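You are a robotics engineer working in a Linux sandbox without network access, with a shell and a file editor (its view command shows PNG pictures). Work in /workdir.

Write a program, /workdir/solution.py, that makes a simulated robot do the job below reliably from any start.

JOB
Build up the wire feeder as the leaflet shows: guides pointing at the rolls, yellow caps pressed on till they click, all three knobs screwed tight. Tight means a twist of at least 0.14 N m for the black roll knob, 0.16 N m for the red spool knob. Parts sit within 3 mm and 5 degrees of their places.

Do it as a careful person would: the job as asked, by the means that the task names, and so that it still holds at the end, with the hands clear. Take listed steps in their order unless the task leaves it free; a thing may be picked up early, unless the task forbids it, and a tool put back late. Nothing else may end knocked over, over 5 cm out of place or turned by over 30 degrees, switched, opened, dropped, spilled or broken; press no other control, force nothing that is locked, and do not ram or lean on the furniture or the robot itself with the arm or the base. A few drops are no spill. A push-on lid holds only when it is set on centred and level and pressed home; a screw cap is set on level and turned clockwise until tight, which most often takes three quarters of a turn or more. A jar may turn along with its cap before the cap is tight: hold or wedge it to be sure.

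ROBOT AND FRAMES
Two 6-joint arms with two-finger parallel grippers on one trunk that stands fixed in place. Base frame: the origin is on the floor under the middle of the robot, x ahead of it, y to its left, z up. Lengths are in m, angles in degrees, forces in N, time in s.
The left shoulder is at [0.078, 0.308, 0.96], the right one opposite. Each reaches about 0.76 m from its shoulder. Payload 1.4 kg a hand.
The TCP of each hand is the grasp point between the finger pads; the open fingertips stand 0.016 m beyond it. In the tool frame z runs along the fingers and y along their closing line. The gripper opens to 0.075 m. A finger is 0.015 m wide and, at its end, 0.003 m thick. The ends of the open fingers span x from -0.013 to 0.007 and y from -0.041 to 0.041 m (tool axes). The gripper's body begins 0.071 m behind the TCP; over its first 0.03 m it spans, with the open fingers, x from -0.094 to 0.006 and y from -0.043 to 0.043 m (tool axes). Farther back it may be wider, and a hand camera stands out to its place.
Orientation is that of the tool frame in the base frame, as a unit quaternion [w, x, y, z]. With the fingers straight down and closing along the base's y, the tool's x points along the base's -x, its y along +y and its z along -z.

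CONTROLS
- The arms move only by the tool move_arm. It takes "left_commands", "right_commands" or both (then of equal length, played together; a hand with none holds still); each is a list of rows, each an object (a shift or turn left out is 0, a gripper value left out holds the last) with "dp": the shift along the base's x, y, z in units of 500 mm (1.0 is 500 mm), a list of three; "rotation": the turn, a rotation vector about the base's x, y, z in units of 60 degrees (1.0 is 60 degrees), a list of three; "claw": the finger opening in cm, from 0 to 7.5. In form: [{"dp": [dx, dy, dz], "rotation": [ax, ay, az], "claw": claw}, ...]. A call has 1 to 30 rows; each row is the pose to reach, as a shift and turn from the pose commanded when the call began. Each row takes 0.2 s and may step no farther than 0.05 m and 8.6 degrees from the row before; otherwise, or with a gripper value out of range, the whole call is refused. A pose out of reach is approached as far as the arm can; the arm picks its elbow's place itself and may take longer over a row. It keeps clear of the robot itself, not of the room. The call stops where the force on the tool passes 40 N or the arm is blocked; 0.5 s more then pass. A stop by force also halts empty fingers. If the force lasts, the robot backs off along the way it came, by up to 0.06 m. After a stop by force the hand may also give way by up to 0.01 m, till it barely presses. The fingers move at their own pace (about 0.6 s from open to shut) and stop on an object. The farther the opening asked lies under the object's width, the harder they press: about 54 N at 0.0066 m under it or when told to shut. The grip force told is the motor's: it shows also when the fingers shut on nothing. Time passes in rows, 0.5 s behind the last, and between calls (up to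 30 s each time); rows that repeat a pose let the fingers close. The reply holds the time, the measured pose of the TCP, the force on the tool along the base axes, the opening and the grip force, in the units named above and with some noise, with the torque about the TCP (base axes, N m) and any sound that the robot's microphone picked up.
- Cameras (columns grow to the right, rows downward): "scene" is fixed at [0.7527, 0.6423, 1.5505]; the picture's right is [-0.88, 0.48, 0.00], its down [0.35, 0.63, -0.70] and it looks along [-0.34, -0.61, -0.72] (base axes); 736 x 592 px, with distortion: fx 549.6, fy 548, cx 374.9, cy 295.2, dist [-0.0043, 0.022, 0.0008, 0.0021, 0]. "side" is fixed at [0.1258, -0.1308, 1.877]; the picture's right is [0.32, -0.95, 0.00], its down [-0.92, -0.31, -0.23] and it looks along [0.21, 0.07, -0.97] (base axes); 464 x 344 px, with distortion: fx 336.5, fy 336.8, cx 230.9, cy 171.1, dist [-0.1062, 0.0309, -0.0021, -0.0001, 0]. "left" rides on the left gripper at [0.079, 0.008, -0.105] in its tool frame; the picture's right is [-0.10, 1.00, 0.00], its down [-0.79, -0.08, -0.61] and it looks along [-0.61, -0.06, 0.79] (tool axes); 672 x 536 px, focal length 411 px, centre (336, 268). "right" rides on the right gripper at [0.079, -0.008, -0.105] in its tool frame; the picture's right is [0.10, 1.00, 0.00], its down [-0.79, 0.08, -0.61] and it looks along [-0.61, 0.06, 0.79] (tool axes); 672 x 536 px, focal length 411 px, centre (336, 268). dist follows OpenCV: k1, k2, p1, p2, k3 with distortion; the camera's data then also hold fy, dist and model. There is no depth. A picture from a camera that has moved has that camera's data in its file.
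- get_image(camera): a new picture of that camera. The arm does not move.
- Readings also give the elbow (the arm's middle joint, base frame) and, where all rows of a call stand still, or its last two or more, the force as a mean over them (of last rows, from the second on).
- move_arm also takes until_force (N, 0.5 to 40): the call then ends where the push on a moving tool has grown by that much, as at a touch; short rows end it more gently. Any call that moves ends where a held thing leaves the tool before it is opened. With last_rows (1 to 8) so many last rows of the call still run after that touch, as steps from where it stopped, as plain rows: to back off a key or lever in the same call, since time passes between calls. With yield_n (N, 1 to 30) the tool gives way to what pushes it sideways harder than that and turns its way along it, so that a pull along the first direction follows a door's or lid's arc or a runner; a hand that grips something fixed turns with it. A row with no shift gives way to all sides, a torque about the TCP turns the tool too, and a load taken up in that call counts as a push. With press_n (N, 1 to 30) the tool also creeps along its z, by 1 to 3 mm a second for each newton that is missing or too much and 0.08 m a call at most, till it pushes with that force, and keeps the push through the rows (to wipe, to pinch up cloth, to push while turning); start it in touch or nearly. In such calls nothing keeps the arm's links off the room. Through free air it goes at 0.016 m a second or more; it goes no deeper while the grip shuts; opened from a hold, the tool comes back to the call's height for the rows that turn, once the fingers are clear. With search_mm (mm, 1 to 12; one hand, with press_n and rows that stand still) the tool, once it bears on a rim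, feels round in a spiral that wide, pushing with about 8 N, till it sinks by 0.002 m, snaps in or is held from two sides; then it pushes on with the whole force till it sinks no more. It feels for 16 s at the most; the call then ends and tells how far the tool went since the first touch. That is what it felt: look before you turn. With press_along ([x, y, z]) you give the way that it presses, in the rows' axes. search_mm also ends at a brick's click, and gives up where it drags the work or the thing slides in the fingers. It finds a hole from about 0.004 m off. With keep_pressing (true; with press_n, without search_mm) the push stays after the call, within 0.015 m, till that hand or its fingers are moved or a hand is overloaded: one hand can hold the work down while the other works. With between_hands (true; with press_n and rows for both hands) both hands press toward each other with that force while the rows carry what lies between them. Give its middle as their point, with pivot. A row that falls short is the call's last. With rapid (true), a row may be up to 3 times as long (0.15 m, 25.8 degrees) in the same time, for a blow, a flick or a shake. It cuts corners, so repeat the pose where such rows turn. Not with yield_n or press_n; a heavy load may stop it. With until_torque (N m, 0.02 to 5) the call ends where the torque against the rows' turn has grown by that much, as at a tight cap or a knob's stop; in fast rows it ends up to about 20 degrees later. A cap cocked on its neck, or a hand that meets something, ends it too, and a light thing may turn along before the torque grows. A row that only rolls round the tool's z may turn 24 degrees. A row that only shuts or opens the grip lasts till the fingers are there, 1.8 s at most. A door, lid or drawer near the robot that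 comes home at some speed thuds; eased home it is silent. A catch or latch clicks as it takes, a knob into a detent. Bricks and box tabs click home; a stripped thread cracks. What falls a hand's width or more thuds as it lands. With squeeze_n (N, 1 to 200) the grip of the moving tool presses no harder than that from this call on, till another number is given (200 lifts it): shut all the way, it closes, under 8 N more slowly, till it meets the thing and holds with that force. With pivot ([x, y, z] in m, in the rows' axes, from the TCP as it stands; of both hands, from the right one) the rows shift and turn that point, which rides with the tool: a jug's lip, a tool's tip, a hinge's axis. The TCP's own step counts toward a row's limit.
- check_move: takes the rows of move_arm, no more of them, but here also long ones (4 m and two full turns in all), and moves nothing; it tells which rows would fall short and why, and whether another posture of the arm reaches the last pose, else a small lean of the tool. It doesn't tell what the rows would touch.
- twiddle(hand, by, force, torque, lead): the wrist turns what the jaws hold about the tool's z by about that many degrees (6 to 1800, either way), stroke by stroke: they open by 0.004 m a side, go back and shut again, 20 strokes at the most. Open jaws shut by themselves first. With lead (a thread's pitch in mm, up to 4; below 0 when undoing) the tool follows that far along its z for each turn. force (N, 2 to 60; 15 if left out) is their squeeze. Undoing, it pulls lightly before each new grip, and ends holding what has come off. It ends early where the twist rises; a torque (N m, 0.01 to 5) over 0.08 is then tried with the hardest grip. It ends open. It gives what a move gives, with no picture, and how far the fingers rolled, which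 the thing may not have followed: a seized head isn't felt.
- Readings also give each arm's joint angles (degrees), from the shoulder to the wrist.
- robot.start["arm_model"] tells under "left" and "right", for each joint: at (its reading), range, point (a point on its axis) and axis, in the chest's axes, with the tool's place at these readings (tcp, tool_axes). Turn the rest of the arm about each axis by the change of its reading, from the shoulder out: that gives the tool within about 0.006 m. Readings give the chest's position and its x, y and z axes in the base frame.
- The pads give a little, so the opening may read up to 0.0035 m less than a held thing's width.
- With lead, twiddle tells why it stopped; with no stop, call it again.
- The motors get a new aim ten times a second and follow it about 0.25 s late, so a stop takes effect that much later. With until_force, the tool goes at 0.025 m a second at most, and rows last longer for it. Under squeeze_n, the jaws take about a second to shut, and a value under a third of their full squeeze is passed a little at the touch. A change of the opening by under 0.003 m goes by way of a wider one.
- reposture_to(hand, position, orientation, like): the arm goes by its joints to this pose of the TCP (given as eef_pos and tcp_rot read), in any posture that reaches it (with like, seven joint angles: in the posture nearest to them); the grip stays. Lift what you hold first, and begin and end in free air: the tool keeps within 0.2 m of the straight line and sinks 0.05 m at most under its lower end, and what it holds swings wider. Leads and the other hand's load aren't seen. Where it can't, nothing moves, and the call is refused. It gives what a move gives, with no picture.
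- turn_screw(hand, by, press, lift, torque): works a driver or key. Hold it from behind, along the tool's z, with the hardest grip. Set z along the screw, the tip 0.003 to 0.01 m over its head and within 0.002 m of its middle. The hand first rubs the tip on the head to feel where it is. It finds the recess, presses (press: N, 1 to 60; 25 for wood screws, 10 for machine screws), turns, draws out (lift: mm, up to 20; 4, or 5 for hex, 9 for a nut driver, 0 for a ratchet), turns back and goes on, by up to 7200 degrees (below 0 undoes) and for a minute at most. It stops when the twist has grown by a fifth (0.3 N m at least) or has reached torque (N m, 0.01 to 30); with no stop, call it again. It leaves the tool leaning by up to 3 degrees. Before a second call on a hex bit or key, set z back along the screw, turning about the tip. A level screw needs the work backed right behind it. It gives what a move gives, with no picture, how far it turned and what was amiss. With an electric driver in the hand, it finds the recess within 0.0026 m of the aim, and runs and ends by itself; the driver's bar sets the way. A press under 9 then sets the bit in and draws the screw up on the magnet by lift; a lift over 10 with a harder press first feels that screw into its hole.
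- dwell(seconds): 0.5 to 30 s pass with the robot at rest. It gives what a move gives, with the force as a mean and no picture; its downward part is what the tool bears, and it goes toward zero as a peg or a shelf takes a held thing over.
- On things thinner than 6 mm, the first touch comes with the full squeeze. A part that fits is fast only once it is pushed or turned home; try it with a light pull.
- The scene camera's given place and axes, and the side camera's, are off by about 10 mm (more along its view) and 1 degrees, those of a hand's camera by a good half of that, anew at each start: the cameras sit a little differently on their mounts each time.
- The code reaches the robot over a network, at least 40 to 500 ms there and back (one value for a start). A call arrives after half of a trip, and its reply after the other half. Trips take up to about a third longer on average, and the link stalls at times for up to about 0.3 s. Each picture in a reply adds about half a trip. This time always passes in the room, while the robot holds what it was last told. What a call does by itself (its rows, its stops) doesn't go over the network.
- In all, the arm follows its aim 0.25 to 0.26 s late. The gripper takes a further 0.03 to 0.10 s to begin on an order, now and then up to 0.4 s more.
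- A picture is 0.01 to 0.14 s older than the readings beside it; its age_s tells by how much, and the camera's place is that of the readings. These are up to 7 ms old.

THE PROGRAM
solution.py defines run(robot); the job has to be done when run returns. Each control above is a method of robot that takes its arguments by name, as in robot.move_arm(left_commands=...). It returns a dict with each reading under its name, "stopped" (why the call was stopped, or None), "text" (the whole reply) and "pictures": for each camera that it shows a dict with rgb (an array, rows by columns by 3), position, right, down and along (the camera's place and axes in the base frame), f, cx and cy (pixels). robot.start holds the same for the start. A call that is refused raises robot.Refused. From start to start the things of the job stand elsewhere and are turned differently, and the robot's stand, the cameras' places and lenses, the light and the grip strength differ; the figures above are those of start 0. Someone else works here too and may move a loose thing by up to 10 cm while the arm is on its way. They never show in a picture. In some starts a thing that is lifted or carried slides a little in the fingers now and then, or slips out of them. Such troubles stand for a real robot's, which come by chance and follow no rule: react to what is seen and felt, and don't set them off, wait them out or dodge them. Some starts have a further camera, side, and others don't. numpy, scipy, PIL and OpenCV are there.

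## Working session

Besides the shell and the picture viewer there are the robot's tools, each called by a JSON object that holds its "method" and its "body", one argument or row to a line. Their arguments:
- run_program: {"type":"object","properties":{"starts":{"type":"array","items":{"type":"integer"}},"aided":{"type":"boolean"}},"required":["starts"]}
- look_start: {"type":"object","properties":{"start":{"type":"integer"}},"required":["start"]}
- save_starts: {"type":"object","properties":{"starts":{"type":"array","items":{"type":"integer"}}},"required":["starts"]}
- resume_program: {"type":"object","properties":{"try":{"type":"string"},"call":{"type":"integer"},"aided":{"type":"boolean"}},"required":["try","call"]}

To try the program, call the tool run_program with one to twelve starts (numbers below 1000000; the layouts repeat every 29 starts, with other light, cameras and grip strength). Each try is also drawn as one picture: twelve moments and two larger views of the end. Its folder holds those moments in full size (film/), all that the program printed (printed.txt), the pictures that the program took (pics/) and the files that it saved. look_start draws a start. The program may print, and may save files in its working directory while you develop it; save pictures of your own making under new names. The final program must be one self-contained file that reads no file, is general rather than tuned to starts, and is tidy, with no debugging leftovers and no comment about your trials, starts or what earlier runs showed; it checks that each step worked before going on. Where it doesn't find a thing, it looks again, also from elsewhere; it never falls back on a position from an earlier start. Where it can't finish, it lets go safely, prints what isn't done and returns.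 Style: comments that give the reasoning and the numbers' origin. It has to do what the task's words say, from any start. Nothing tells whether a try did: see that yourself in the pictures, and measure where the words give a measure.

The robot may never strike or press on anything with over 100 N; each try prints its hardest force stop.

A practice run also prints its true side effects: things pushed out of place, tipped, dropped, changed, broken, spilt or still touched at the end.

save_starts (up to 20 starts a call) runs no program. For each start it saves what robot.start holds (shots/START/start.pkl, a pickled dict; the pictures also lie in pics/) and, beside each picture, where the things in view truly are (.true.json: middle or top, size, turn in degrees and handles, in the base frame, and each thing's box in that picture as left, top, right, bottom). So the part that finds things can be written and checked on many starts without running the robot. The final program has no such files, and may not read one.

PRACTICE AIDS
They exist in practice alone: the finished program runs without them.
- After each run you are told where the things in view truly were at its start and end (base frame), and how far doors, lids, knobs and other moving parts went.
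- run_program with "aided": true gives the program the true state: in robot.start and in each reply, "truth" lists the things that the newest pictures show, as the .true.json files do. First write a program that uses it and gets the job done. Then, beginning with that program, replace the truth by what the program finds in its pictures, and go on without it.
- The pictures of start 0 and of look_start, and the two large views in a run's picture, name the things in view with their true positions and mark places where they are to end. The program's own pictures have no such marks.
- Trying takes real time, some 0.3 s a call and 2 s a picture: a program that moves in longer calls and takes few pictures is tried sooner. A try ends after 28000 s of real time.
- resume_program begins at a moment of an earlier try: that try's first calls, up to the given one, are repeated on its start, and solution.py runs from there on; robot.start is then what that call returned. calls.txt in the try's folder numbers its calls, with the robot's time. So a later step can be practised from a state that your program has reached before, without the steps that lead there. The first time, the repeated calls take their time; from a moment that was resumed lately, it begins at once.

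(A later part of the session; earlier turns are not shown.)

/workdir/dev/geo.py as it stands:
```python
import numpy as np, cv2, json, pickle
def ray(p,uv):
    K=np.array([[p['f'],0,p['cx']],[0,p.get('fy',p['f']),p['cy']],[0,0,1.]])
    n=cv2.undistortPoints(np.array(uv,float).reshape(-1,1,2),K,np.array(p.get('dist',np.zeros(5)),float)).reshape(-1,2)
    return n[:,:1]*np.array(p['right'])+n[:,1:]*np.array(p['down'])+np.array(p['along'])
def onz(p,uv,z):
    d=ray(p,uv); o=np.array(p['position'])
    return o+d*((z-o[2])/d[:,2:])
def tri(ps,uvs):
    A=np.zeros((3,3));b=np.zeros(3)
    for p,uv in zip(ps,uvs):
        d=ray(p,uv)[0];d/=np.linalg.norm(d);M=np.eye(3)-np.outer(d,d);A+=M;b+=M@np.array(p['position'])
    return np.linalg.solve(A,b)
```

{"method": "run_program", "body": {
  "starts": [0],
  "aided": true
}}

```text
start 0: the program ran to its end; ended at 29 s after 31 calls; force stops 0; side effects: none; picture: runs/004_start0/film.png
truly, at the start (base frame, m): white inlet guide middle [0.387, 0.125, 0.756], turned 122.0 degrees; green middle guide middle [0.524, 0.243, 0.756], turned -80.0 degrees; brass outlet guide middle [0.357, -0.275, 0.756], turned 112.0 degrees; brass pinion middle [0.393, -0.484, 0.75], turned 37.0 degrees; grey drive gear middle [0.361, 0.033, 0.75], turned -81.0 degrees; steel feed roll middle [0.366, 0.279, 0.746], turned 143.0 degrees; red pressure arm middle [0.584, 0.207, 0.752], turned -70.0 degrees; grey drive gear middle [0.367, -0.137, 0.75], turned -148.0 degrees; steel feed roll middle [0.51, -0.349, 0.746], turned 107.0 degrees; red pressure arm middle [0.623, -0.396, 0.752], turned 53.0 degrees; blue wire spool middle [0.705, 0.309, 0.762], turned -89.0 degrees; black roll knob middle [0.467,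 0.391, 0.751], turned -84.0 degrees; yellow pivot cap middle [0.436, 0.313, 0.748], turned -141.0 degrees; black roll knob middle [0.519, -0.56, 0.751], turned -34.0 degrees; yellow pivot cap middle [0.401, -0.419, 0.748], turned -5.0 degrees; red spool knob middle [0.471, -0.446, 0.75], turned 103.0 degrees
truly, at the end (base frame, m): white inlet guide middle [0.387, 0.125, 0.756], turned 122.0 degrees; green middle guide middle [0.524, 0.243, 0.756], turned -80.0 degrees; brass pinion middle [0.393, -0.484, 0.75], turned 37.0 degrees; grey drive gear middle [0.361, 0.033, 0.75], turned -81.0 degrees; steel feed roll middle [0.366, 0.279, 0.746], turned 143.0 degrees; red pressure arm middle [0.584, 0.207, 0.752], turned -70.0 degrees; grey drive gear middle [0.367, -0.137, 0.75], turned -148.0 degrees; steel feed roll middle [0.51, -0.349, 0.746], turned 107.0 degrees; red pressure arm middle [0.623, -0.396, 0.752], turned 53.0 degrees; blue wire spool middle [0.705, 0.309, 0.762], turned -89.0 degrees; black roll knob middle [0.467, 0.391, 0.751], turned -84.0 degrees; yellow pivot cap middle [0.436, 0.313, 0.748], turned -141.0 degrees; black roll knob middle [0.519, -0.56, 0.751], turned -34.0 degrees; yellow pivot cap middle [0.401, -0.419, 0.748], turned -5.0 degrees; red spool knob middle [0.471, -0.446, 0.75], turned 103.0 degrees; leaflet middle [0.752, -0.07, 0.873], turned -77.0 degrees
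can't take that pose from this posture; short by 0.379 m and 0.0 degrees; no clear posture reaches the last pose from here)", 'truth': [{'name': 'white inlet guide', 'centre': [0.387, 0.125, 0.756], 'size': [0.034, 0.014, 0.032], 'yaw': 122.0, 'tilt': 0, 'foot_top_z': [0.74, 0.772]}, {'name': 'green middle guide', 'centre': [0.524, 0.243, 0.756], 'size': [0.038, 0.014, 0.032], 'yaw': -80.0, 'tilt': 0, 'foot_top_z': [0.74, 0.772]}, {'name': 'brass outlet guide', 'centre': [0.357, -0.275, 0.756], 'size': [0.034, 0.014, 0.032], 'yaw': 112.0, 'tilt': 0, 'foot_top_z': [0.74, 0.772]}, {'name': 'brass pinion', 'centre': [0.393, -0.484, 0.75], 'size': [0.036, 0.036, 0.02], 'yaw': 37.0, 'tilt': 0, 'foot_top_z': [0.74, 0.76]}, {'name': 'grey drive gear', 'centre': [0.361, 0.033, 0.75], 'size': [0.044, 0.044, 0.02], 'yaw': -81.0, 'tilt': 0, 'foot_top_z': [0.74, 0.759]}, {'name': 'steel feed roll', 'centre': [0.366, 0.279, 0.746], 'size': [0.03, 0.03, 0.012], 'yaw': 143.0, 'tilt': 0, 'foot_top_z': [0.74, 0.752]}, {'name': 'red pressure arm', 'centre': [0.584, 0.207, 0.752], 'size': [0.058, 0.043, 0.025], 'yaw': -70.0, 'tilt': 0, 'foot_top_z': [0.74, 0.765]}, {'name': 'grey drive gear', 'centre': [0.367, -0.137, 0.75], 'size': [0.044, 0.044, 0.02], 'yaw': -148.0, 'tilt': 0, 'foot_top_z': [0.74, 0.759]}, {'name': 'steel feed roll', 'centre': [0.51, -0.349, 0.746], 'size': [0.03, 0.03, 0.012], 'yaw': 107.0, 'tilt': 0, 'foot_top_z': [0.74, 0.752]}, {'name': 'red pressure arm', 'centre': [0.623, -0.396, 0.752], 'size': [0.058, 0.043, 0.025], 'yaw': 53.0, 'tilt': 0, 'foot_top_z': [0.74, 0.765]}, {'name': 'blue wire spool', 'centre': [0.705, 0.309, 0.762], 'size': [0.1, 0.1, 0.045], 'yaw': -89.0, 'tilt': 0, 'foot_top_z': [0.74, 0.785]}, {'name': 'black roll knob', 'centre': [0.467, 0.391,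 0.751], 'size': [0.026, 0.026, 0.022], 'yaw': -84.0, 'tilt': 0, 'foot_top_z': [0.74, 0.762]}, {'name': 'yellow pivot cap', 'centre': [0.436, 0.313, 0.748], 'size': [0.016, 0.016, 0.017], 'yaw': -141.0, 'tilt': 0, 'foot_top_z': [0.74, 0.757]}, {'name': 'black roll knob', 'centre': [0.519, -0.56, 0.751], 'size': [0.026, 0.026, 0.022], 'yaw': -34.0, 'tilt': 0, 'foot_top_z': [0.74, 0.762]}, {'name': 'yellow pivot cap', 'centre': [0.401, -0.419, 0.748], 'size': [0.016, 0.016, 0.017], 'yaw': -5.0, 'tilt': 0, 'foot_top_z': [0.74, 0.757]}, {'name': 'red spool knob', 'centre': [0.471, -0.446, 0.75], 'size': [0.036, 0.036, 0.02], 'yaw': 103.0, 'tilt': 0, 'foot_top_z': [0.74, 0.76]}], 'pictures': {}}
```

```bash
cd /workdir; ls runs/004_start0 runs/004_start0/pics; cut -c1-700 runs/004_start0/printed.txt; head -5 runs/004_start0/calls.txt | cut -c1-300
```

```text
runs/004_start0:
calls.txt
film
film.png
pics
printed.txt
solution.py

runs/004_start0/pics:
000_left.json
000_left.png
000_right.json
000_right.png
000_scene.json
000_scene.png
000_side.json
000_side.png
002_right.json
002_right.png
004_right.json
004_right.png
007_right.json
007_right.png
009_right.json
009_right.png
011_right.json
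011_right.png
013_right.json
013_right.png
016_right.json
016_right.png
018_right.json
018_right.png
020_right.json
020_right.png
023_right.json
023_right.png
025_right.json
025_right.png
027_right.json
027_right.png
030_right.json
030_right.png
032_right.json
032_right.png
035_right.json
035_right.png
['Refused', 'start']
[{'name': 'white inlet guide', 'centre': [0.387, 0.125, 0.756], 'size': [0.034, 0.014, 0.032], 'yaw': 122.0, 'tilt': 0, 'foot_top_z': [0.74, 0.772]}, {'name': 'green middle guide', 'centre': [0.524, 0.243, 0.756], 'size': [0.038, 0.014, 0.032], 'yaw': -80.0, 'tilt': 0, 'foot_top_z': [0.74, 0.772]}, {'name': 'brass outlet guide', 'centre': [0.357, -0.275, 0.756], 'size': [0.034, 0.014, 0.032], 'yaw': 112.0, 'tilt': 0, 'foot_top_z': [0.74, 0.772]}, {'name': 'brass pinion', 'centre': [0.393, -0.484, 0.75], 'size': [0.036, 0.036, 0.02], 'yaw': 37.0, 'tilt': 0, 'foot_top_z': [0.74, 0.76]}, {'name': 'grey drive gear', 'centre': [0.361, 0.033, 0.75], 'size': [0.044, 0.044, 0.02], 'yaw': -81.0, 'til
go [ 0.45 -0.1   1.02] 5 real 1.11 t 1.6 None [] err [-11.6  -5.   -0.7] [ 0.7  2.1 -1.2] [-4.9, -2.3, -2.1]
t: 1.6
left_eef_pos: [0.2892, 0.4164, 0.9986]
left_tcp_rot: [-0.012, -0.006, 1.0, 0.003]
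left_wrist_force: [0.6, -0.7, 0.2]
left_torque: [0.04, -0.01, 0.03]
left_gripper_width: 0.075
left_gripper_force: 0.0
left_joint angles: [-22.7, 6.6, 0.0, 93.7, 80.9, 90.8, -22.0]
left_elbow: [0.1061, 0.3191, 1.2219]
right_eef_pos: [0.4384, -0.105, 1.0193]
right_tcp_rot: [0.198, -0.073, 0.977, 0.024]
right_wrist_force: [-4.9, -2.3, -2.1]
right_torque: [-0.01, 0.09, -0.05]
right_gripper_width: 0.075
right_gripper_force: 0.0
right_joint angles: [27.9, 24.2, 0.0, 66.4, 67.3, 96.4, 18.1]
right_elbow: [0.173, -0.2399, 1.2009]
right joints allow a turn about the tool's z of: [100.0, -140.0]
chest position: [-0.0, -0.0002, 0.9599]
chest axes: [[1.0, 0.0, 0.0], [0.0, 1.0, 0.0], [0.0, 0.0, 1.0]]
pic 1.43 None ['stopped', 'text', 'taken', 'truth', 'pictures']
taken
go [ 0.6  -0.2   0.98] 5 real 1.17 t 3.6 None [] err [-17.4  10.3  18.7] [ 0.4 -3.3 -1.4] [-2.1, 0.1, -0.2]
pic 1.35 None ['stopped', 'text', 'taken', 'truth', 'pictures']
go [ 0.58 -0.1   0.98] 3 real 0.89 t 5.1 None [] err [-14.8 -41.6   1.7] [ 0.4 -0.2  1.4] [-1.5, -0.1, -1.3]
pic 1.79 None ['stopped', 'text', 'taken', 'truth', 'pictures']
go [ 0.57 -0.    0.98] 3 real 0.65 t 6.2 None [] err [  -6.1 -136.8    8.3] [ 0.6 -1.   0.9] [-0.3, -0.5, 0.8]
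pic 1.09 None ['stopped', 'text', 'taken', 'truth', 'pictures']
go [0.66 0.02 1.04] 3 real 0.65 t 7.4 None [] err [ -97.3 -156.1  -64. ] [0.  0.6 0.7] [1.6, 0.0, -0.8]
pic 1.04 None ['stopped', 'text', 'taken', 'truth', 'pictures']
go [ 0.68 -0.08  1.04] 3 real 0.95 t 8.9 None [] err [ -96.5 -158.8  -72.3] [-0.6  1.4 -2.4] [6.5, 0.4, 1.4]
pic 1.17 None ['stopped', 'text', 'taken', 'truth', 'pictures']
go [ 0.7  -0.18  1.04] 3 real 0.81 t 10.5 None [] err [-106.2 -102.4  -46.1] [-0.  -2.7 -1.4] [-4.0, 0.5, -1.2]
pic 1.45 None ['stopped', 'text', 'taken', 'truth', 'pictures']
go [ 0.6  -0.2   0.89] 5 real 1.17 t 12.4 None [] err [-126.   -97.1  -73.2] [-0.2  4.5 -0.9] [5.4, 0.8, -1.1]
pic 1.06 None ['stopped', 'text', 'taken', 'truth', 'pictures']
go [ 0.58 -0.1   0.89] 3 real 0.85 t 14.0 None [] err [-112.8  -95.   -65.3] [0.3 1.1 2.3] [4.9, 2.1, -0.9]
pic 1.1 None ['stopped', 'text', 'taken', 'truth', 'pictures']
go [0.57 0.   0.89] 3 real 0.85 t 15.5 None [] err [-108.1  -96.   -49.1] [ 1.6 -2.1  2.2] [-4.4, -1.7, 0.2]
pic 1.55 None ['stopped', 'text', 'taken', 'truth', 'pictures']
go [ 0.5 -0.1  0.9] 4 real 1.01 t 17.2 None [] err [-109.2  -97.9  -66.3] [-0.6 -1.8 -1.4] [-1.0, -0.4, -0.8]
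pic 1.1 None ['stopped', 'text', 'taken', 'truth', 'pictures']
go [ 0.5  -0.12  0.85] 2 real 0.73 t 18.6 None [] err [-111.3  -96.8  -50.3] [-0.5 -0.8 -0.8] [0.1, -0.2, 0.0]
pic 0.95 None ['stopped', 'text', 'taken', 'truth', 'pictures']
go [ 0.48 -0.12  0.85] 8 real 1.35 t 21.1 None [] err [-113.5 -103.1  -62.8] [-0.3  1.3 -3. ] [4.5, 0.6, -0.8]
pic 1.66 None ['stopped', 'text', 'taken', 'truth', 'pictures']
go [ 0.48 -0.12  0.85] 16 real 2.42 t 25.2 None [] err [-114.2  -95.6  -62.5] [-0.4  1.   3.1] [3.9, 0.7, -1.5]
pic 1.22 None ['stopped', 'text', 'taken', 'truth', 'pictures']
go [0.48 0.02 0.88] 11 real 1.81 t 28.4 None [] err [-107.   -95.1  -53.4] [ 1.7 -1.9 -2.3] [-3.7, -2.7, 0.3]
pic 1.91 None ['stopped', 'text', 'taken', 'truth', 'pictures']
{'stopped': None, 'text': "right hand would fall short: row 1 (row 1: the arm can't take that pose from this posture; short by 0.379 m and 0.0 degrees; no clear posture reaches the last pose from here)", 'right hand would fall short': "row 1 (row 1: the arm can't take that pose from this posture; short by 0.379 m and 0.0 degrees; no clear posture reaches the last pose from here)", 'truth': [{'name': 'white inlet guide', 'centre': [0.387, 0.125, 0.756], 'size': [0.034, 0.014, 0.032], 'yaw': 122.0, 'tilt': 0, 'foot_top_z': [0.74, 0.772]}, {'name': 'green middle guide', 'centre': [0.524, 0.243, 0.756], 'size': [0.038, 0.014, 0.032], 'yaw': -80.0, 'tilt': 0, 'foot_top_z': [0.74, 0.772]}, {'name'
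1 1.6 s move_arm
2 1.8 s get_image
3 3.6 s move_arm
4 3.8 s get_image
5 5.1 s move_arm
```

View /workdir/runs/004_start0/film.png

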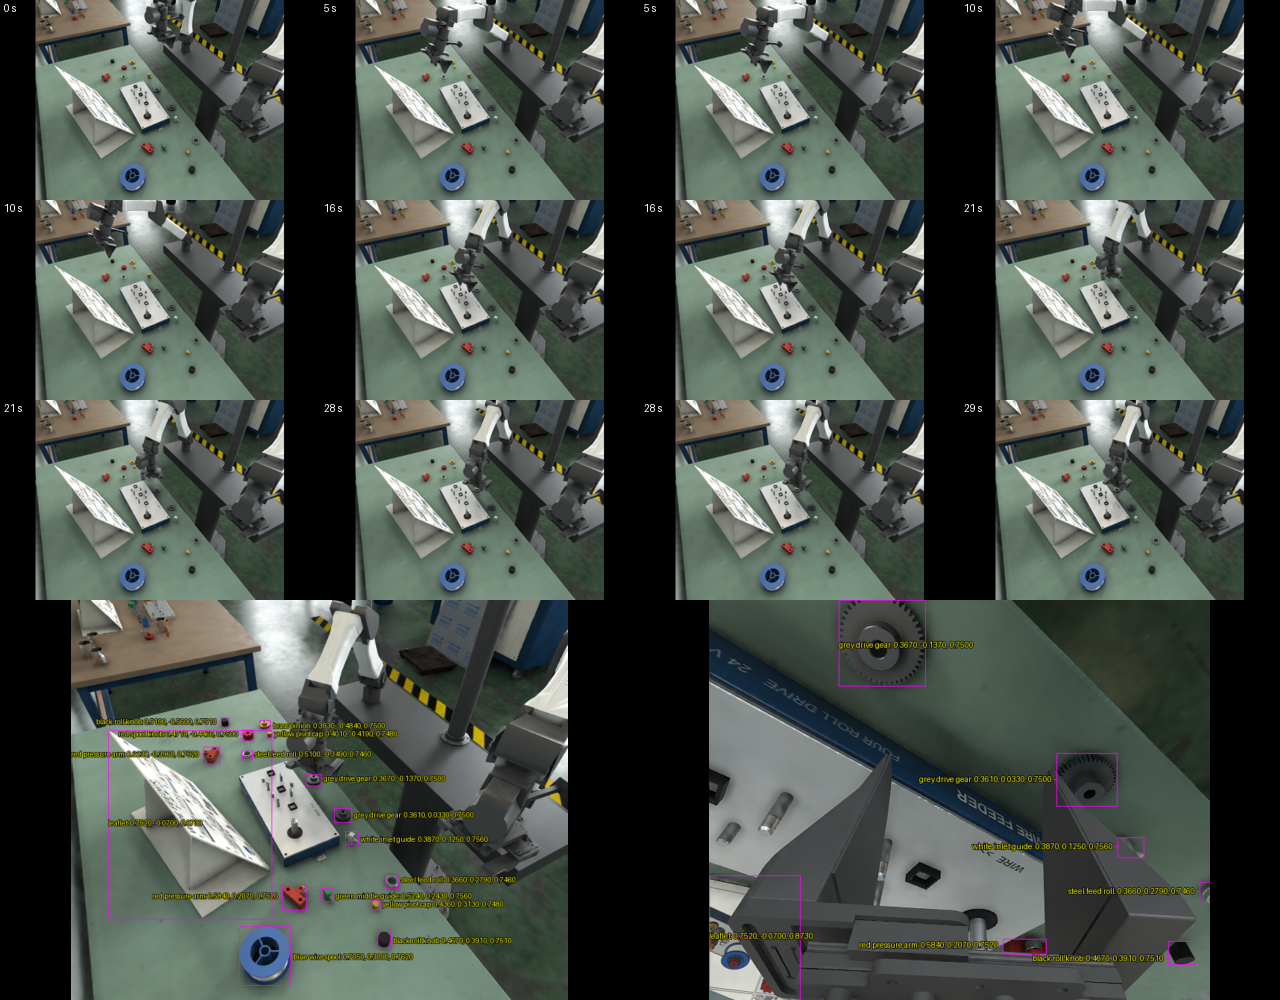

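```bash
cd /workdir; cat > dev/mont.py <<'E'
import sys,cv2,numpy as np,os
def mont(files,out,cols=3,scale=1.0,rot=False):
    ims=[]
    for f in files:
        im=cv2.imread(f) if isinstance(f,str) else f
        if rot: im=im[::-1,::-1].copy()
        if scale!=1: im=cv2.resize(im,None,fx=scale,fy=scale,interpolation=cv2.INTER_AREA if scale<1 else cv2.INTER_CUBIC)
        if ims: im=cv2.resize(im,ims[0].shape[1::-1])
        if isinstance(f,str): cv2.putText(im,os.path.basename(f)[:-4],(4,16),0,0.5,(0,255,255),1)
        ims.append(im)
    while len(ims)%cols: ims.append(ims[0]*0)
    cv2.imwrite(out,np.vstack([np.hstack(ims[i:i+cols]) for i in range(0,len(ims),cols)]))
if __name__=='__main__':
    mont(sys.argv[5:],sys.argv[1],int(sys.argv[2]),float(sys.argv[3]),sys.argv[4]=='r')
E
python3 dev/mont.py v/a.jpg 3 1 r runs/004_start0/pics/0{02,04,07,09,11,13}_right.png
```

```text
(no output)
```

View /workdir/v/a.jpg

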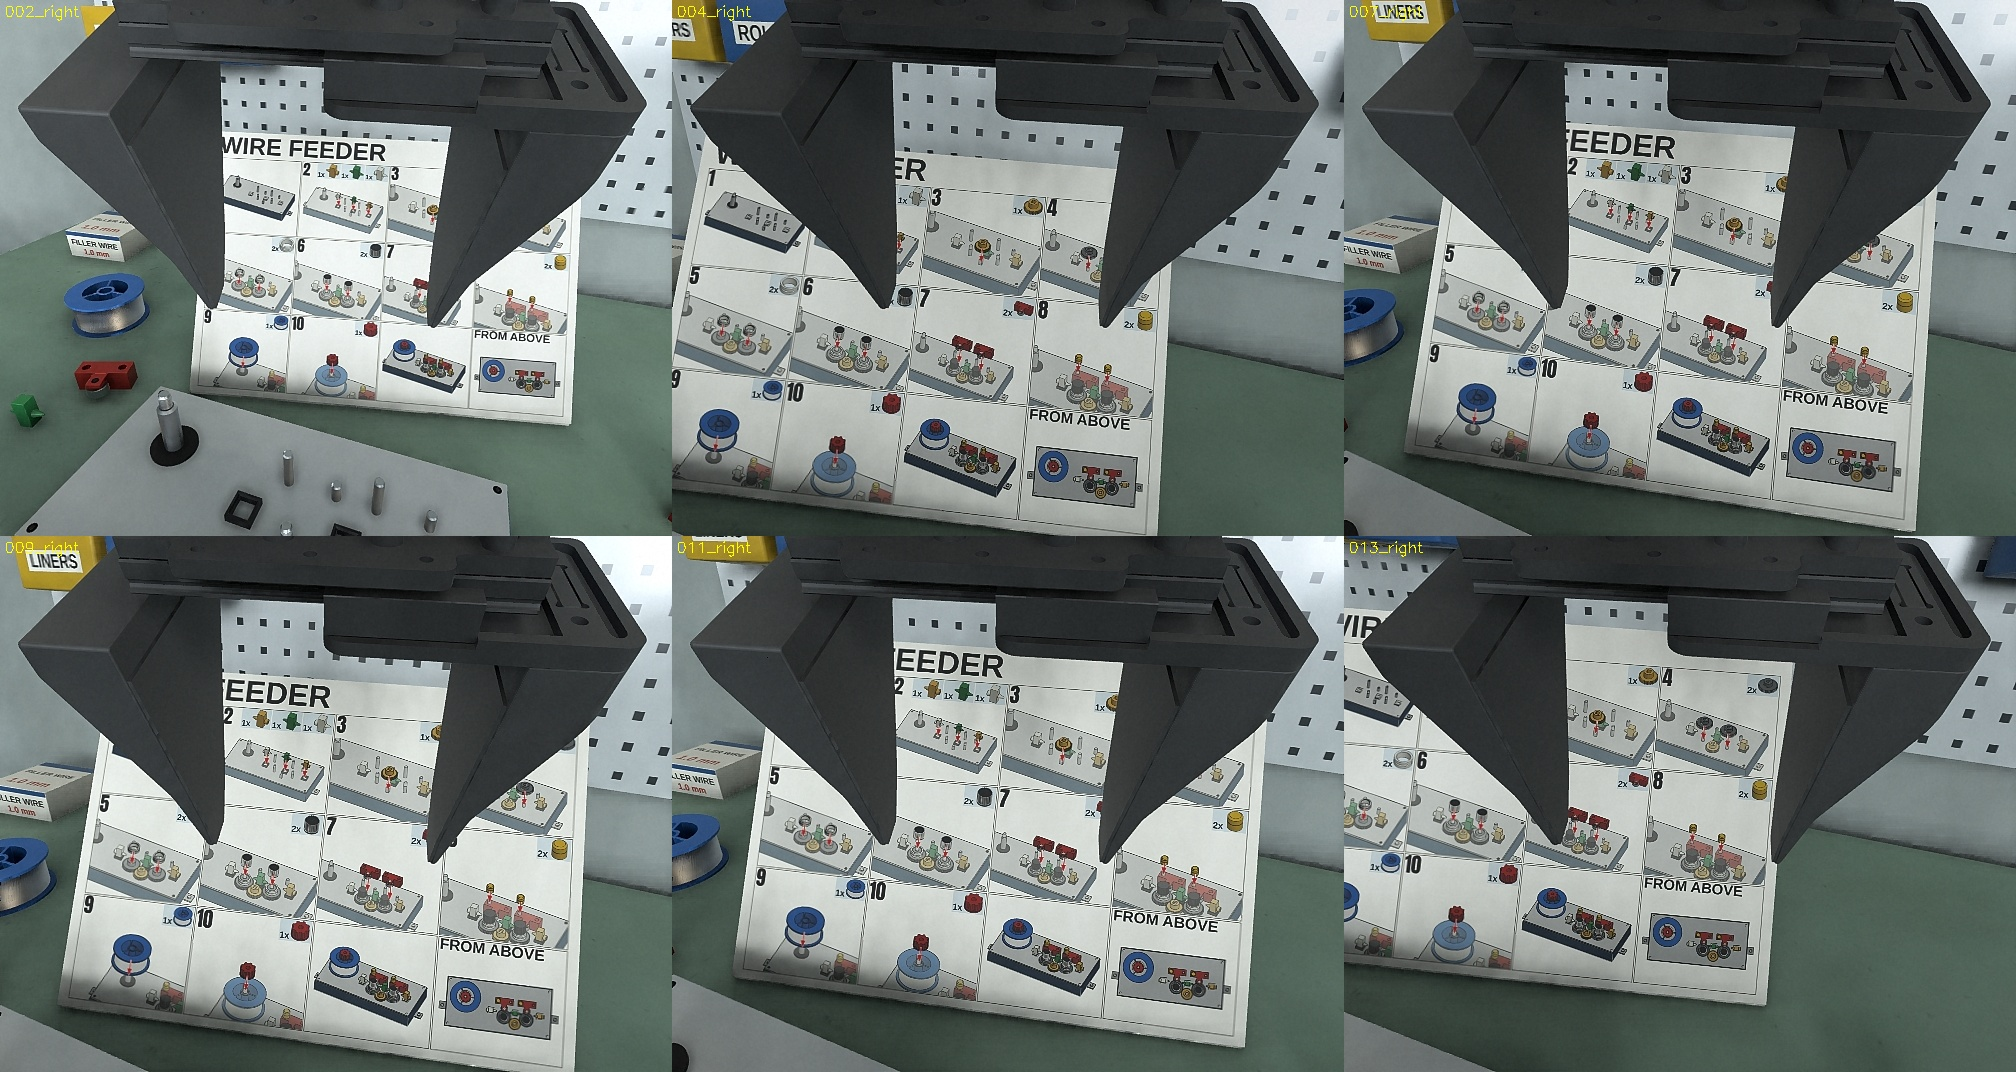

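```bash
cd /workdir/dev; python3 - <<'E'
from geo import *
from scipy.spatial.transform import Rotation as Rot
np.set_printoptions(precision=4,suppress=True,linewidth=200)
for side in ('left','right'):
  out=[]
  for i in range(29):
    s=pickle.load(open(f'../shots/{i}/start.pkl','rb'));m=s['arm_model'][side]
    P=np.array(m['point']+[m['tcp']]);A=np.array(m['axis']+m['tool_axes']);
    ref=[0,0,0,90,90,90,0]
    for j in range(6,-1,-1):
        if j==2: continue
        R=Rot.from_rotvec(A[j]/np.linalg.norm(A[j])*np.radians(ref[j]-m['at'][j]))
        P[j+1:]=R.apply(P[j+1:]-P[j])+P[j];A[j+1:]=R.apply(A[j+1:])
    out.append(np.vstack([P,A]))
    if side=='left':print(i,s['chest position'],s['chest axes'][0],s['left_eef_pos'],s['right_eef_pos'],[(c,p['f'],p['rgb'].shape[:2],p['cx'],p['cy']) for c,p in s['pictures'].items() if c!='side'],'side' in s['pictures'])
  out=np.array(out);print(side);print(np.hstack([out.mean(0),out.std(0)]))
E
```

```text
0 [-0.0, -0.0002, 0.9599] [1.0, 0.0, 0.0] [0.2893, 0.4164, 0.9985] [0.2792, -0.1825, 1.0234] [('scene', 549.6, (592, 736), 374.9, 295.2), ('right', 411.0, (536, 672), 336.0, 268.0), ('left', 411.0, (536, 672), 336.0, 268.0)] True
1 [-0.0001, -0.0, 0.9601] [1.0, 0.0004, 0.0] [0.2595, 0.0886, 1.0004] [0.2904, -0.163, 0.9996] [('scene', 590.3, (592, 736), 374.9, 295.2), ('right', 411.0, (536, 672), 336.0, 268.0), ('left', 411.0, (536, 672), 336.0, 268.0)] True
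2 [0.0, -0.0, 0.9599] [1.0, 0.0004, 0.0] [0.2993, 0.1468, 0.9994] [0.3007, -0.1417, 0.9989] [('scene', 539.8, (592, 736), 374.9, 295.2), ('right', 411.0, (536, 672), 336.0, 268.0), ('left', 411.0, (536, 672), 336.0, 268.0)] True
3 [0.0, 0.0002, 0.96] [1.0, 0.0, 0.0] [0.2965, 0.4026, 0.9978] [0.2153, -0.5131, 1.0281] [('scene', 787.0, (592, 736), 374.9, 295.2), ('right', 411.0, (536, 672), 336.0, 268.0), ('left', 411.0, (536, 672), 336.0, 268.0)] True
4 [0.0001, -0.0001, 0.96] [1.0, 0.0, 0.0] [0.2673, 0.4516, 0.9956] [0.2551, -0.4694, 0.9975] [('scene', 545.2, (592, 736), 374.9, 295.2), ('right', 411.0, (536, 672), 336.0, 268.0), ('left', 411.0, (536, 672), 336.0, 268.0)] True
5 [-0.0001, 0.0, 0.96] [1.0, 0.0004, 0.0] [0.2881, 0.4266, 0.9949] [0.2923, -0.1581, 0.9993] [('scene', 652.3, (592, 736), 374.9, 295.2), ('right', 411.0, (536, 672), 336.0, 268.0), ('left', 411.0, (536, 672), 336.0, 268.0)] True
6 [0.0001, 0.0001, 0.96] [1.0, 0.0, 0.0] [0.3382, 0.3056, 0.9994] [0.27, 0.0043, 1.0002] [('scene', 643.5, (592, 736), 374.9, 295.2), ('right', 411.0, (536, 672), 336.0, 268.0), ('left', 411.0, (536, 672), 336.0, 268.0)] True
7 [-0.0001, -0.0, 0.9599] [1.0, 0.0, 0.0] [0.2627, 0.0781, 1.0002] [0.3165, -0.2355, 0.9992] [('scene', 631.9, (592, 736), 374.9, 295.2), ('right', 411.0, (536, 672), 336.0, 268.0), ('left', 411.0, (536, 672), 336.0, 268.0)] True
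8 [-0.0001, -0.0, 0.96] [1.0, 0.0004, 0.0] [0.3048, 0.1284, 1.0008] [0.2944, -0.1588, 0.9991] [('scene', 547.9, (592, 736), 374.9, 295.2), ('right', 411.0, (536, 672), 336.0, 268.0), ('left', 411.0, (536, 672), 336.0, 268.0)] True
9 [-0.0001, 0.0001, 0.9599] [1.0, 0.0004, 0.0] [0.2585, 0.0917, 0.9991] [0.2531, -0.4767, 0.9969] [('scene', 566.8, (592, 736), 374.9, 295.2), ('right', 411.0, (536, 672), 336.0, 268.0), ('left', 411.0, (536, 672), 336.0, 268.0)] True
10 [-0.0001, -0.0, 0.9599] [1.0, 0.0, 0.0] [0.2545, 0.3788, 0.9983] [0.398, -0.3052, 0.8832] [('scene', 736.7, (592, 736), 374.9, 295.2), ('right', 411.0, (536, 672), 336.0, 268.0), ('left', 411.0, (536, 672), 336.0, 268.0)] True
11 [-0.0001, -0.0002, 0.9602] [1.0, 0.0, 0.0] [0.3298, 0.2219, 0.9992] [0.2613, -0.0876, 0.9986] [('scene', 534.0, (592, 736), 374.9, 295.2), ('right', 411.0, (536, 672), 336.0, 268.0), ('left', 411.0, (536, 672), 336.0, 268.0)] True
12 [-0.0, -0.0, 0.96] [1.0, 0.0, 0.0] [0.2814, 0.4328, 0.9947] [0.3221, -0.2277, 0.9989] [('scene', 787.0, (592, 736), 374.9, 295.2), ('right', 411.0, (536, 672), 336.0, 268.0), ('left', 411.0, (536, 672), 336.0, 268.0)] True
13 [0.0, -0.0001, 0.96] [1.0, 0.0004, 0.0] [0.2714, 0.4456, 0.9972] [0.2902, -0.1679, 0.9992] [('scene', 677.9, (592, 736), 374.9, 295.2), ('right', 411.0, (536, 672), 336.0, 268.0), ('left', 411.0, (536, 672), 336.0, 268.0)] True
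14 [0.0001, -0.0, 0.9599] [1.0, 0.0004, 0.0] [0.2883, 0.1676, 0.9995] [0.2714, -0.4574, 0.996] [('scene', 599.8, (592, 736), 374.9, 295.2), ('right', 411.0, (536, 672), 336.0, 268.0), ('left', 411.0, (536, 672), 336.0, 268.0)] True
15 [0.0001, 0.0, 0.9601] [1.0, 0.0004, 0.0] [0.2519, 0.4723, 1.0224] [0.2684, -0.4481, 0.9959] [('scene', 543.2, (592, 736), 374.9, 295.2), ('right', 411.0, (536, 672), 336.0, 268.0), ('left', 411.0, (536, 672), 336.0, 268.0)] True
16 [-0.0, 0.0001, 0.96] [1.0, 0.0004, 0.0] [0.2775, 0.4377, 0.9979] [0.279, -0.1805, 0.9995] [('scene', 787.0, (592, 736), 374.9, 295.2), ('right', 411.0, (536, 672), 336.0, 268.0), ('left', 411.0, (536, 672), 336.0, 268.0)] True
17 [-0.0001, 0.0001, 0.9601] [1.0, 0.0004, 0.0] [0.2661, 0.049, 1.0009] [0.2937, -0.1609, 0.9991] [('scene', 625.8, (592, 736), 374.9, 295.2), ('right', 411.0, (536, 672), 336.0, 268.0), ('left', 411.0, (536, 672), 336.0, 268.0)] True
18 [-0.0, 0.0, 0.9602] [1.0, 0.0, 0.0] [0.3046, 0.1317, 0.9995] [0.3002, -0.1449, 1.0251] [('scene', 550.5, (592, 736), 374.9, 295.2), ('right', 411.0, (536, 672), 336.0, 268.0), ('left', 411.0, (536, 672), 336.0, 268.0)] True
19 [-0.0001, -0.0, 0.9599] [1.0, 0.0, 0.0] [0.2901, 0.1689, 0.998] [0.2877, -0.4185, 0.9959] [('scene', 598.7, (592, 736), 374.9, 295.2), ('right', 411.0, (536, 672), 336.0, 268.0), ('left', 411.0, (536, 672), 336.0, 268.0)] True
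20 [-0.0001, 0.0, 0.9597] [1.0, 0.0004, 0.0] [0.2734, 0.4437, 0.9971] [0.2508, -0.4813, 0.996] [('scene', 606.6, (592, 736), 374.9, 295.2), ('right', 411.0, (536, 672), 336.0, 268.0), ('left', 411.0, (536, 672), 336.0, 268.0)] True
21 [0.0, -0.0, 0.9599] [1.0, 0.0, 0.0] [0.2611, 0.0854, 1.0003] [0.2575, -0.0884, 0.9989] [('scene', 533.4, (592, 736), 374.9, 295.2), ('right', 411.0, (536, 672), 336.0, 268.0), ('left', 411.0, (536, 672), 336.0, 268.0)] True
22 [-0.0, -0.0001, 0.9602] [1.0, 0.0, 0.0] [0.3469, 0.2433, 0.9991] [0.2651, -0.0539, 0.9994] [('scene', 591.2, (592, 736), 374.9, 295.2), ('right', 411.0, (536, 672), 336.0, 268.0), ('left', 411.0, (536, 672), 336.0, 268.0)] True
23 [-0.0, 0.0, 0.96] [1.0, 0.0, 0.0] [0.2917, 0.414, 0.9967] [0.3236, -0.226, 0.9986] [('scene', 537.5, (592, 736), 374.9, 295.2), ('right', 411.0, (536, 672), 336.0, 268.0), ('left', 411.0, (536, 672), 336.0, 268.0)] True
24 [0.0, -0.0001, 0.9599] [1.0, 0.0004, 0.0] [0.2813, 0.4334, 0.9957] [0.2996, -0.1444, 0.9993] [('scene', 681.9, (592, 736), 374.9, 295.2), ('right', 411.0, (536, 672), 336.0, 268.0), ('left', 411.0, (536, 672), 336.0, 268.0)] True
25 [-0.0001, 0.0001, 0.9601] [1.0, 0.0004, 0.0] [0.2669, 0.0602, 1.0003] [0.2325, -0.4956, 0.9978] [('scene', 574.8, (592, 736), 374.9, 295.2), ('right', 411.0, (536, 672), 336.0, 268.0), ('left', 411.0, (536, 672), 336.0, 268.0)] True
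26 [0.0, 0.0, 0.9601] [1.0, 0.0, 0.0] [0.3098, 0.1169, 1.0001] [0.3188, -0.2329, 0.9991] [('scene', 563.6, (592, 736), 374.9, 295.2), ('right', 411.0, (536, 672), 336.0, 268.0), ('left', 411.0, (536, 672), 336.0, 268.0)] True
27 [0.0002, -0.0001, 0.9601] [1.0, 0.0004, 0.0] [0.2909, 0.4226, 0.9975] [0.2889, -0.1619, 0.9985] [('scene', 490.7, (592, 736), 374.9, 295.2), ('right', 411.0, (536, 672), 336.0, 268.0), ('left', 411.0, (536, 672), 336.0, 268.0)] True
28 [0.0, 0.0002, 0.96] [1.0, 0.0, 0.0] [0.2978, 0.298, 0.9992] [0.3103, -0.3708, 0.998] [('scene', 596.3, (592, 736), 374.9, 295.2), ('right', 411.0, (536, 672), 336.0, 268.0), ('left', 411.0, (536, 672), 336.0, 268.0)] True
left
[[ 0.06    0.3    -0.0409  0.      0.      0.    ]
 [ 0.08    0.3    -0.      0.      0.      0.    ]
 [ 0.08    0.3    -0.      0.      0.      0.    ]
 [ 0.08    0.3     0.264   0.      0.      0.    ]
 [ 0.325   0.3     0.324   0.      0.      0.    ]
 [ 0.3645  0.3     0.25    0.      0.      0.    ]
 [ 0.325   0.3     0.2147  0.      0.      0.    ]
 [ 0.281   0.3     0.0837  0.      0.      0.    ]
 [ 0.      0.     -1.      0.      0.      0.    ]
 [ 0.      1.      0.      0.0001  0.      0.    ]
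 [ 0.      0.      0.      0.      0.      0.    ]
 [ 0.      1.      0.      0.0001  0.      0.    ]
 [ 0.      1.      0.      0.0001  0.      0.    ]
 [ 1.      0.      0.      0.      0.0001  0.0001]
 [-0.      0.      1.      0.0001  0.0001  0.    ]
 [-1.      0.      0.      0.      0.0001  0.0001]
 [ 0.      1.      0.      0.0001  0.      0.0001]
 [ 0.     -0.     -1.      0.0001  0.0001  0.    ]]
right
[[ 0.06   -0.3    -0.0409  0.      0.      0.    ]
 [ 0.08   -0.3    -0.      0.      0.      0.    ]
 [ 0.08   -0.3    -0.      0.      0.      0.    ]
 [ 0.08   -0.3     0.264   0.      0.      0.    ]
 [ 0.325  -0.3     0.324   0.      0.      0.    ]
 [ 0.3645 -0.3     0.25    0.      0.      0.    ]
 [ 0.325  -0.3     0.2147  0.      0.      0.    ]
 [ 0.281  -0.3     0.0837  0.      0.      0.    ]
 [ 0.      0.      1.      0.      0.      0.    ]
 [-0.      1.      0.      0.0001  0.      0.    ]
 [ 0.      0.      0.      0.      0.      0.    ]
 [-0.      1.     -0.      0.0001  0.      0.    ]
 [-0.      1.     -0.      0.0001  0.      0.    ]
 [-1.      0.     -0.      0.      0.0001  0.0001]
 [ 0.     -0.     -1.      0.0001  0.      0.    ]
 [-1.      0.     -0.      0.      0.0001  0.0001]
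 [ 0.      1.     -0.      0.0001  0.      0.    ]
 [ 0.     -0.     -1.      0.0001  0.      0.    ]]
```

View /workdir/v/sc1.jpg

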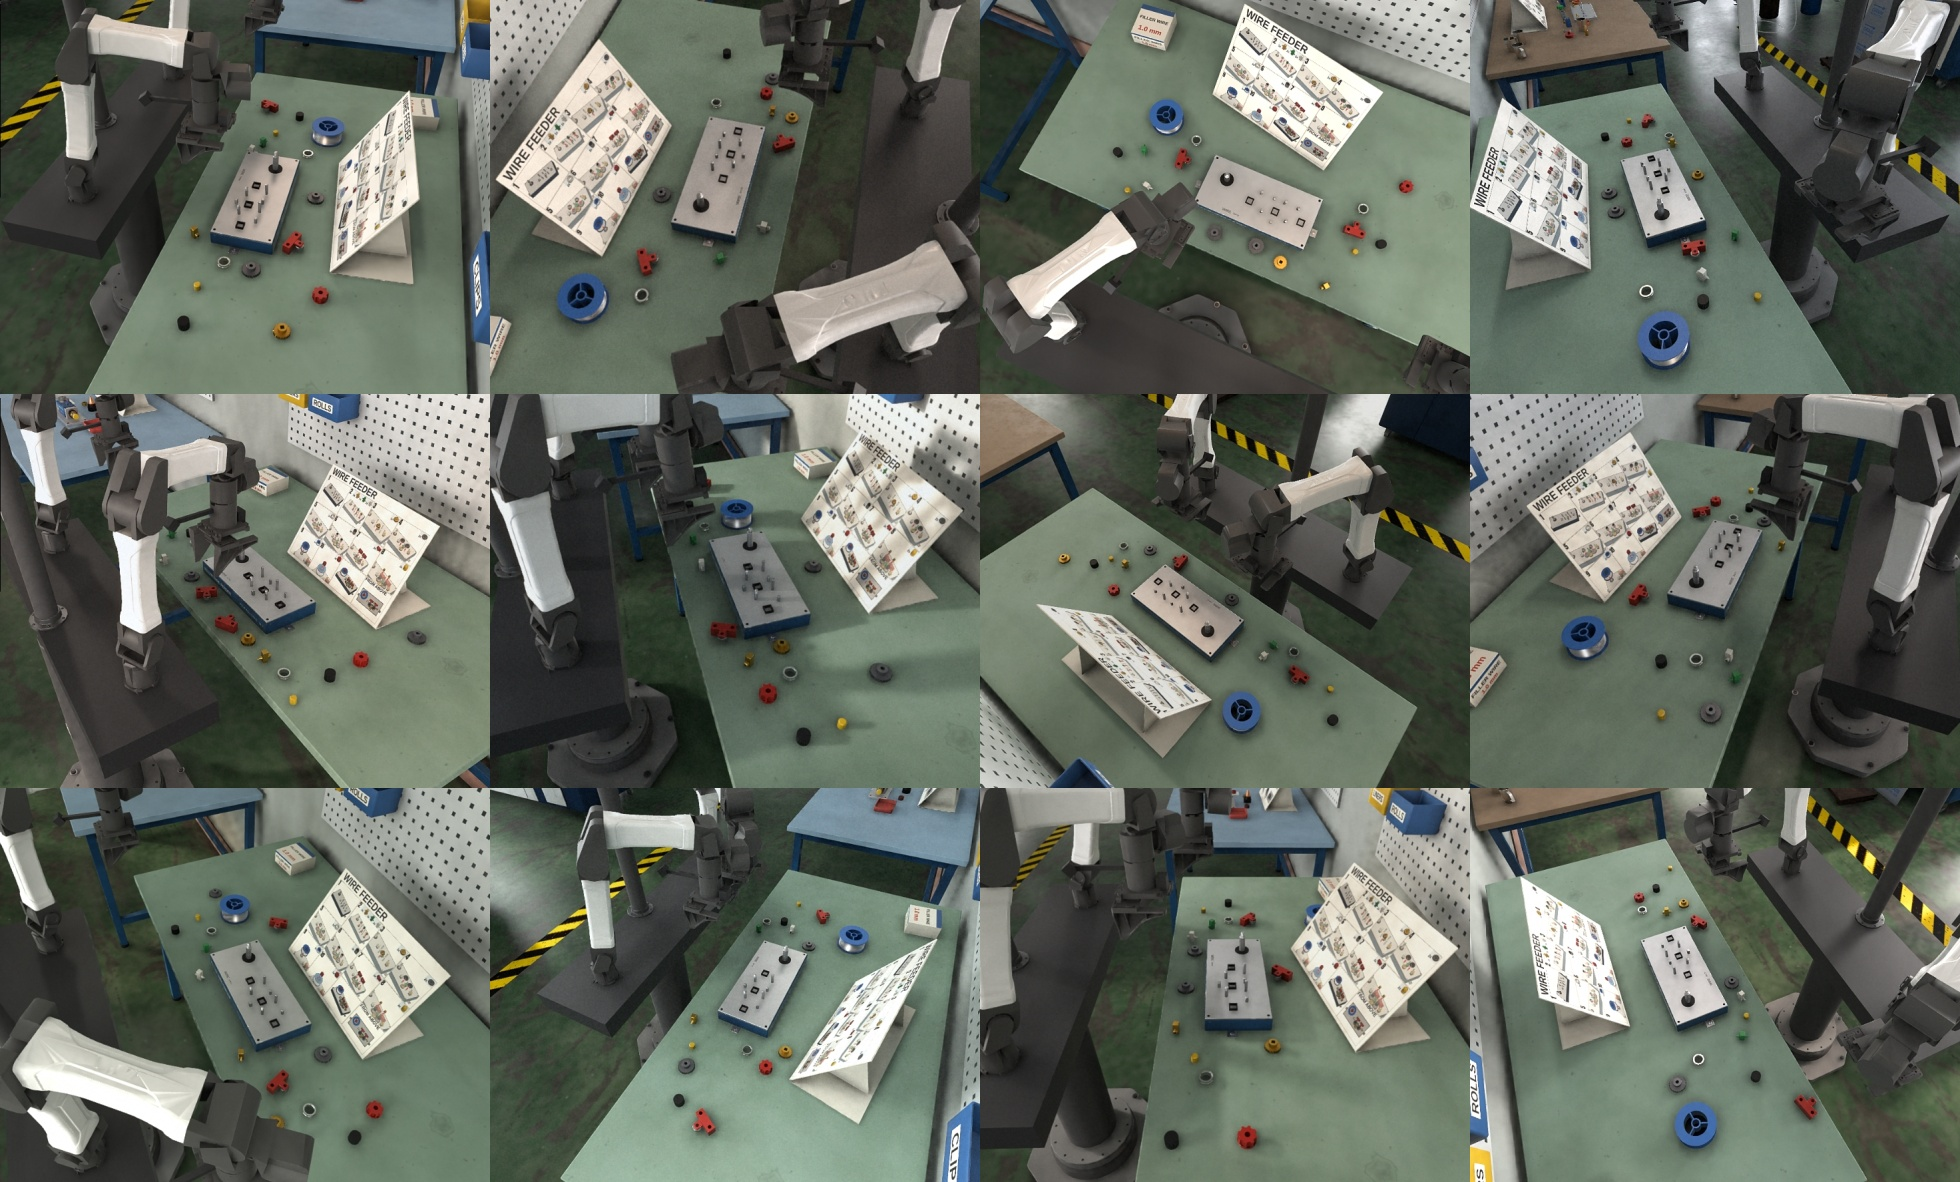

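```bash
cd /workdir/dev; cat > kin0.py <<'E'
import numpy as np, time, pickle
from scipy.spatial.transform import Rotation as Rot
DOWN=np.diag([-1.,1,-1])
def rx(a): c,s=np.cos(a),np.sin(a); return np.array([[1,0,0],[0,c,-s],[0,s,c]])
def ry(a): c,s=np.cos(a),np.sin(a); return np.array([[c,0,s],[0,1,0],[-s,0,c]])
def rz(a): c,s=np.cos(a),np.sin(a); return np.array([[c,-s,0],[s,c,0],[0,0,1]])
def pose(R=np.eye(3),p=(0,0,0)):
    T=np.eye(4);T[:3,:3]=R;T[:3,3]=p;return T
def q2r(q): return Rot.from_quat([q[1],q[2],q[3],q[0]]).as_matrix()
def rvec(R): return Rot.from_matrix(R).as_rotvec()
BASE={'left':np.array([0.06,0.3,0.96]),'right':np.array([0.06,-0.3,0.96])}
LINKS=np.array([[0.02,0,0],[0,0,0.264],[0.245,0,0.06],[0,0,-0.074],[0,0,0],[-0.044,0,-0.1663]])
AX=[2,1,1,1,0,2]
LO=np.radians([-140,-88,-88,-178,-88,-118]);HI=np.radians([140,118,85,-2,88,118])
def chain(side,q):
    R=np.eye(3);p=BASE[side].copy();P=[];A=[]
    for j in range(6):
        P.append(p);A.append(R[:,AX[j]]);R=R@(rx,ry,rz)[AX[j]](q[j]);p=p+R@LINKS[j]
    return pose(R@DOWN,p),np.array(P),np.array(A)
def fk(side,q): return chain(side,q)[0]
def jac(side,q):
    T,P,A=chain(side,q);return np.vstack([np.cross(A,T[:3,3]-P).T,A.T])
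def ik(side,T,margin=0.0):
    R=T[:3,:3]@DOWN;W=T[:3,3]-R@LINKS[5]-BASE[side]
    q1=np.arctan2(W[1],W[0]);M=rz(-q1)@R
    q5=np.arcsin(-M[1,2]);ph=np.arctan2(M[0,2],M[2,2]);q6=np.arctan2(M[1,0],M[1,1])
    v=rz(-q1)@W-ry(ph)@LINKS[3]-LINKS[0];d=np.hypot(v[0],v[2]);a=0.264;b=np.hypot(0.245,0.06)
    if d>a+b-margin: return None
    q2=np.arctan2(v[0],v[2])-np.arccos((a*a+d*d-b*b)/(2*a*d))
    q3=np.pi-np.arccos((a*a+b*b-d*d)/(2*a*b))-np.arctan2(0.245,0.06)
    return np.array([q1,q2,q3,ph-q2-q3,q5,q6])
def joints(side,o):
    a=np.array(o[side+'_joint angles'])[[0,1,3,4,5,6]]-[0,0,90,90,90,0]
    return np.radians(a*([-1,1,1,1,1,1] if side=='left' else [1,1,1,1,-1,-1]))
def readpose(side,o): return pose(q2r(o[side+'_tcp_rot']),o[side+'_eef_pos'])
def ori(yaw,pitch=0,roll=0): return rz(np.radians(yaw))@ry(-np.radians(pitch))@rz(np.radians(roll))@DOWN
LOG=[]
class Arm:
    def __init__(s,robot,side):
        s.r=robot;s.side=side;s.o=robot.start;s.T=readpose(side,s.o);s.q=ik(side,s.T)
    def log(s,kind,o,**kw):
        d={k:v for k,v in o.items() if k!='pictures'};d['pictures']={c:{k:v for k,v in p.items() if k!='rgb'} for c,p in o['pictures'].items()}
        LOG.append(dict(kind=kind,side=s.side,qc=s.q.copy(),o=d,last={k:v for k,v in s.o.items() if k not in('pictures','truth')},**kw))
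    def rows(s,qs,claw=None,tag='',**kw):
        for i in range(0,len(qs),30):
            rows=[]
            for q in qs[i:i+30]:
                T=fk(s.side,q);rows.append(dict(dp=((T[:3,3]-s.T[:3,3])/0.5).tolist(),rotation=(np.degrees(rvec(T[:3,:3]@s.T[:3,:3].T))/60).tolist()))
                if claw is not None: rows[-1]['claw']=claw
            s.o=s.r.move_arm(**{s.side+'_commands':rows},**kw);s.T=T;s.q=np.array(q);s.log('move',s.o,tag=tag)
            if s.o['stopped'] or 'short' in s.o['text']: print('STOP',s.o['stopped'],s.o['text'][-300:])
        return s.o
    def goq(s,q,claw=None,hold=0,**kw):
        n=1
        while True:
            qs=[s.q+(q-s.q)*k/n for k in range(n+1)];Ts=[fk(s.side,x) for x in qs]
            if all(np.linalg.norm(a[:3,3]-b[:3,3])<0.045 and np.linalg.norm(rvec(a[:3,:3]@b[:3,:3].T))<np.radians(8) for a,b in zip(Ts,Ts[1:])):break
            n+=1
        return s.rows(qs[1:]+[q]*hold,claw,**kw)
    def go(s,p,R,**kw):
        q=ik(s.side,pose(R,p),0.008)
        if q is None or (q<LO).any() or (q>HI).any(): print('unreachable',p);return None
        return s.goq(q,**kw)
    def pic(s,tag='',cam=None):
        o=s.r.get_image(camera=cam or s.side);s.log('pic',o,tag=tag);return o
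    def sync(s,T):
        x,y,z,w=Rot.from_matrix(T[:3,:3]).as_quat()
        s.o=s.r.reposture_to(hand=s.side,position=T[:3,3].tolist(),orientation=[w,x,y,z]);s.T=T;s.q=ik(s.side,T);s.log('sync',s.o)
def save(): pickle.dump(LOG,open('log.pkl','wb'))
E
cat kin0.py > ../solution.py; cat >> ../solution.py <<'E'
def run(robot):
    a=Arm(robot,'right');b=Arm(robot,'left')
    try:
        a.sync(pose(ori(0),[0.35,-0.18,0.95]));print(a.o['text'])
        b.sync(pose(ori(0),[0.35,0.35,0.95]))
        for p in ([0.66,-0.2,0.82],[0.68,-0.18,0.9],[0.66,-0.09,0.9],[0.64,-0.11,0.82]):
            if a.go(p,ori(13,48),hold=1):a.pic('leaf')
        a.go([0.45,-0.15,0.9],ori(0))
        a.go([0.48,-0.15,0.86],ori(0))
        q0=a.q.copy()
        seq=list(np.arange(0.5,3.1,0.5))+list(np.arange(2.75,-3.1,-0.25))+list(np.arange(-2.75,1.6,0.25))+list(np.arange(1.55,2,0.05))
        sg=np.array([1,-1,1,1,1,1])
        for v in seq: a.rows([q0+np.radians(v)*sg],tag='fr')
        for k in range(2): a.rows([a.q]*10,tag='fr')
        a.go([0.35,-0.3,0.95],ori(0))
        for p in ([0.6,0.1,0.95],[0.66,0.04,0.97],[0.64,0.02,0.9],[0.64,0.08,0.9]):
            if b.go(p,ori(0,55),hold=1):b.pic('leaf')
    finally: save()
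E
```

```text
(no output)
```

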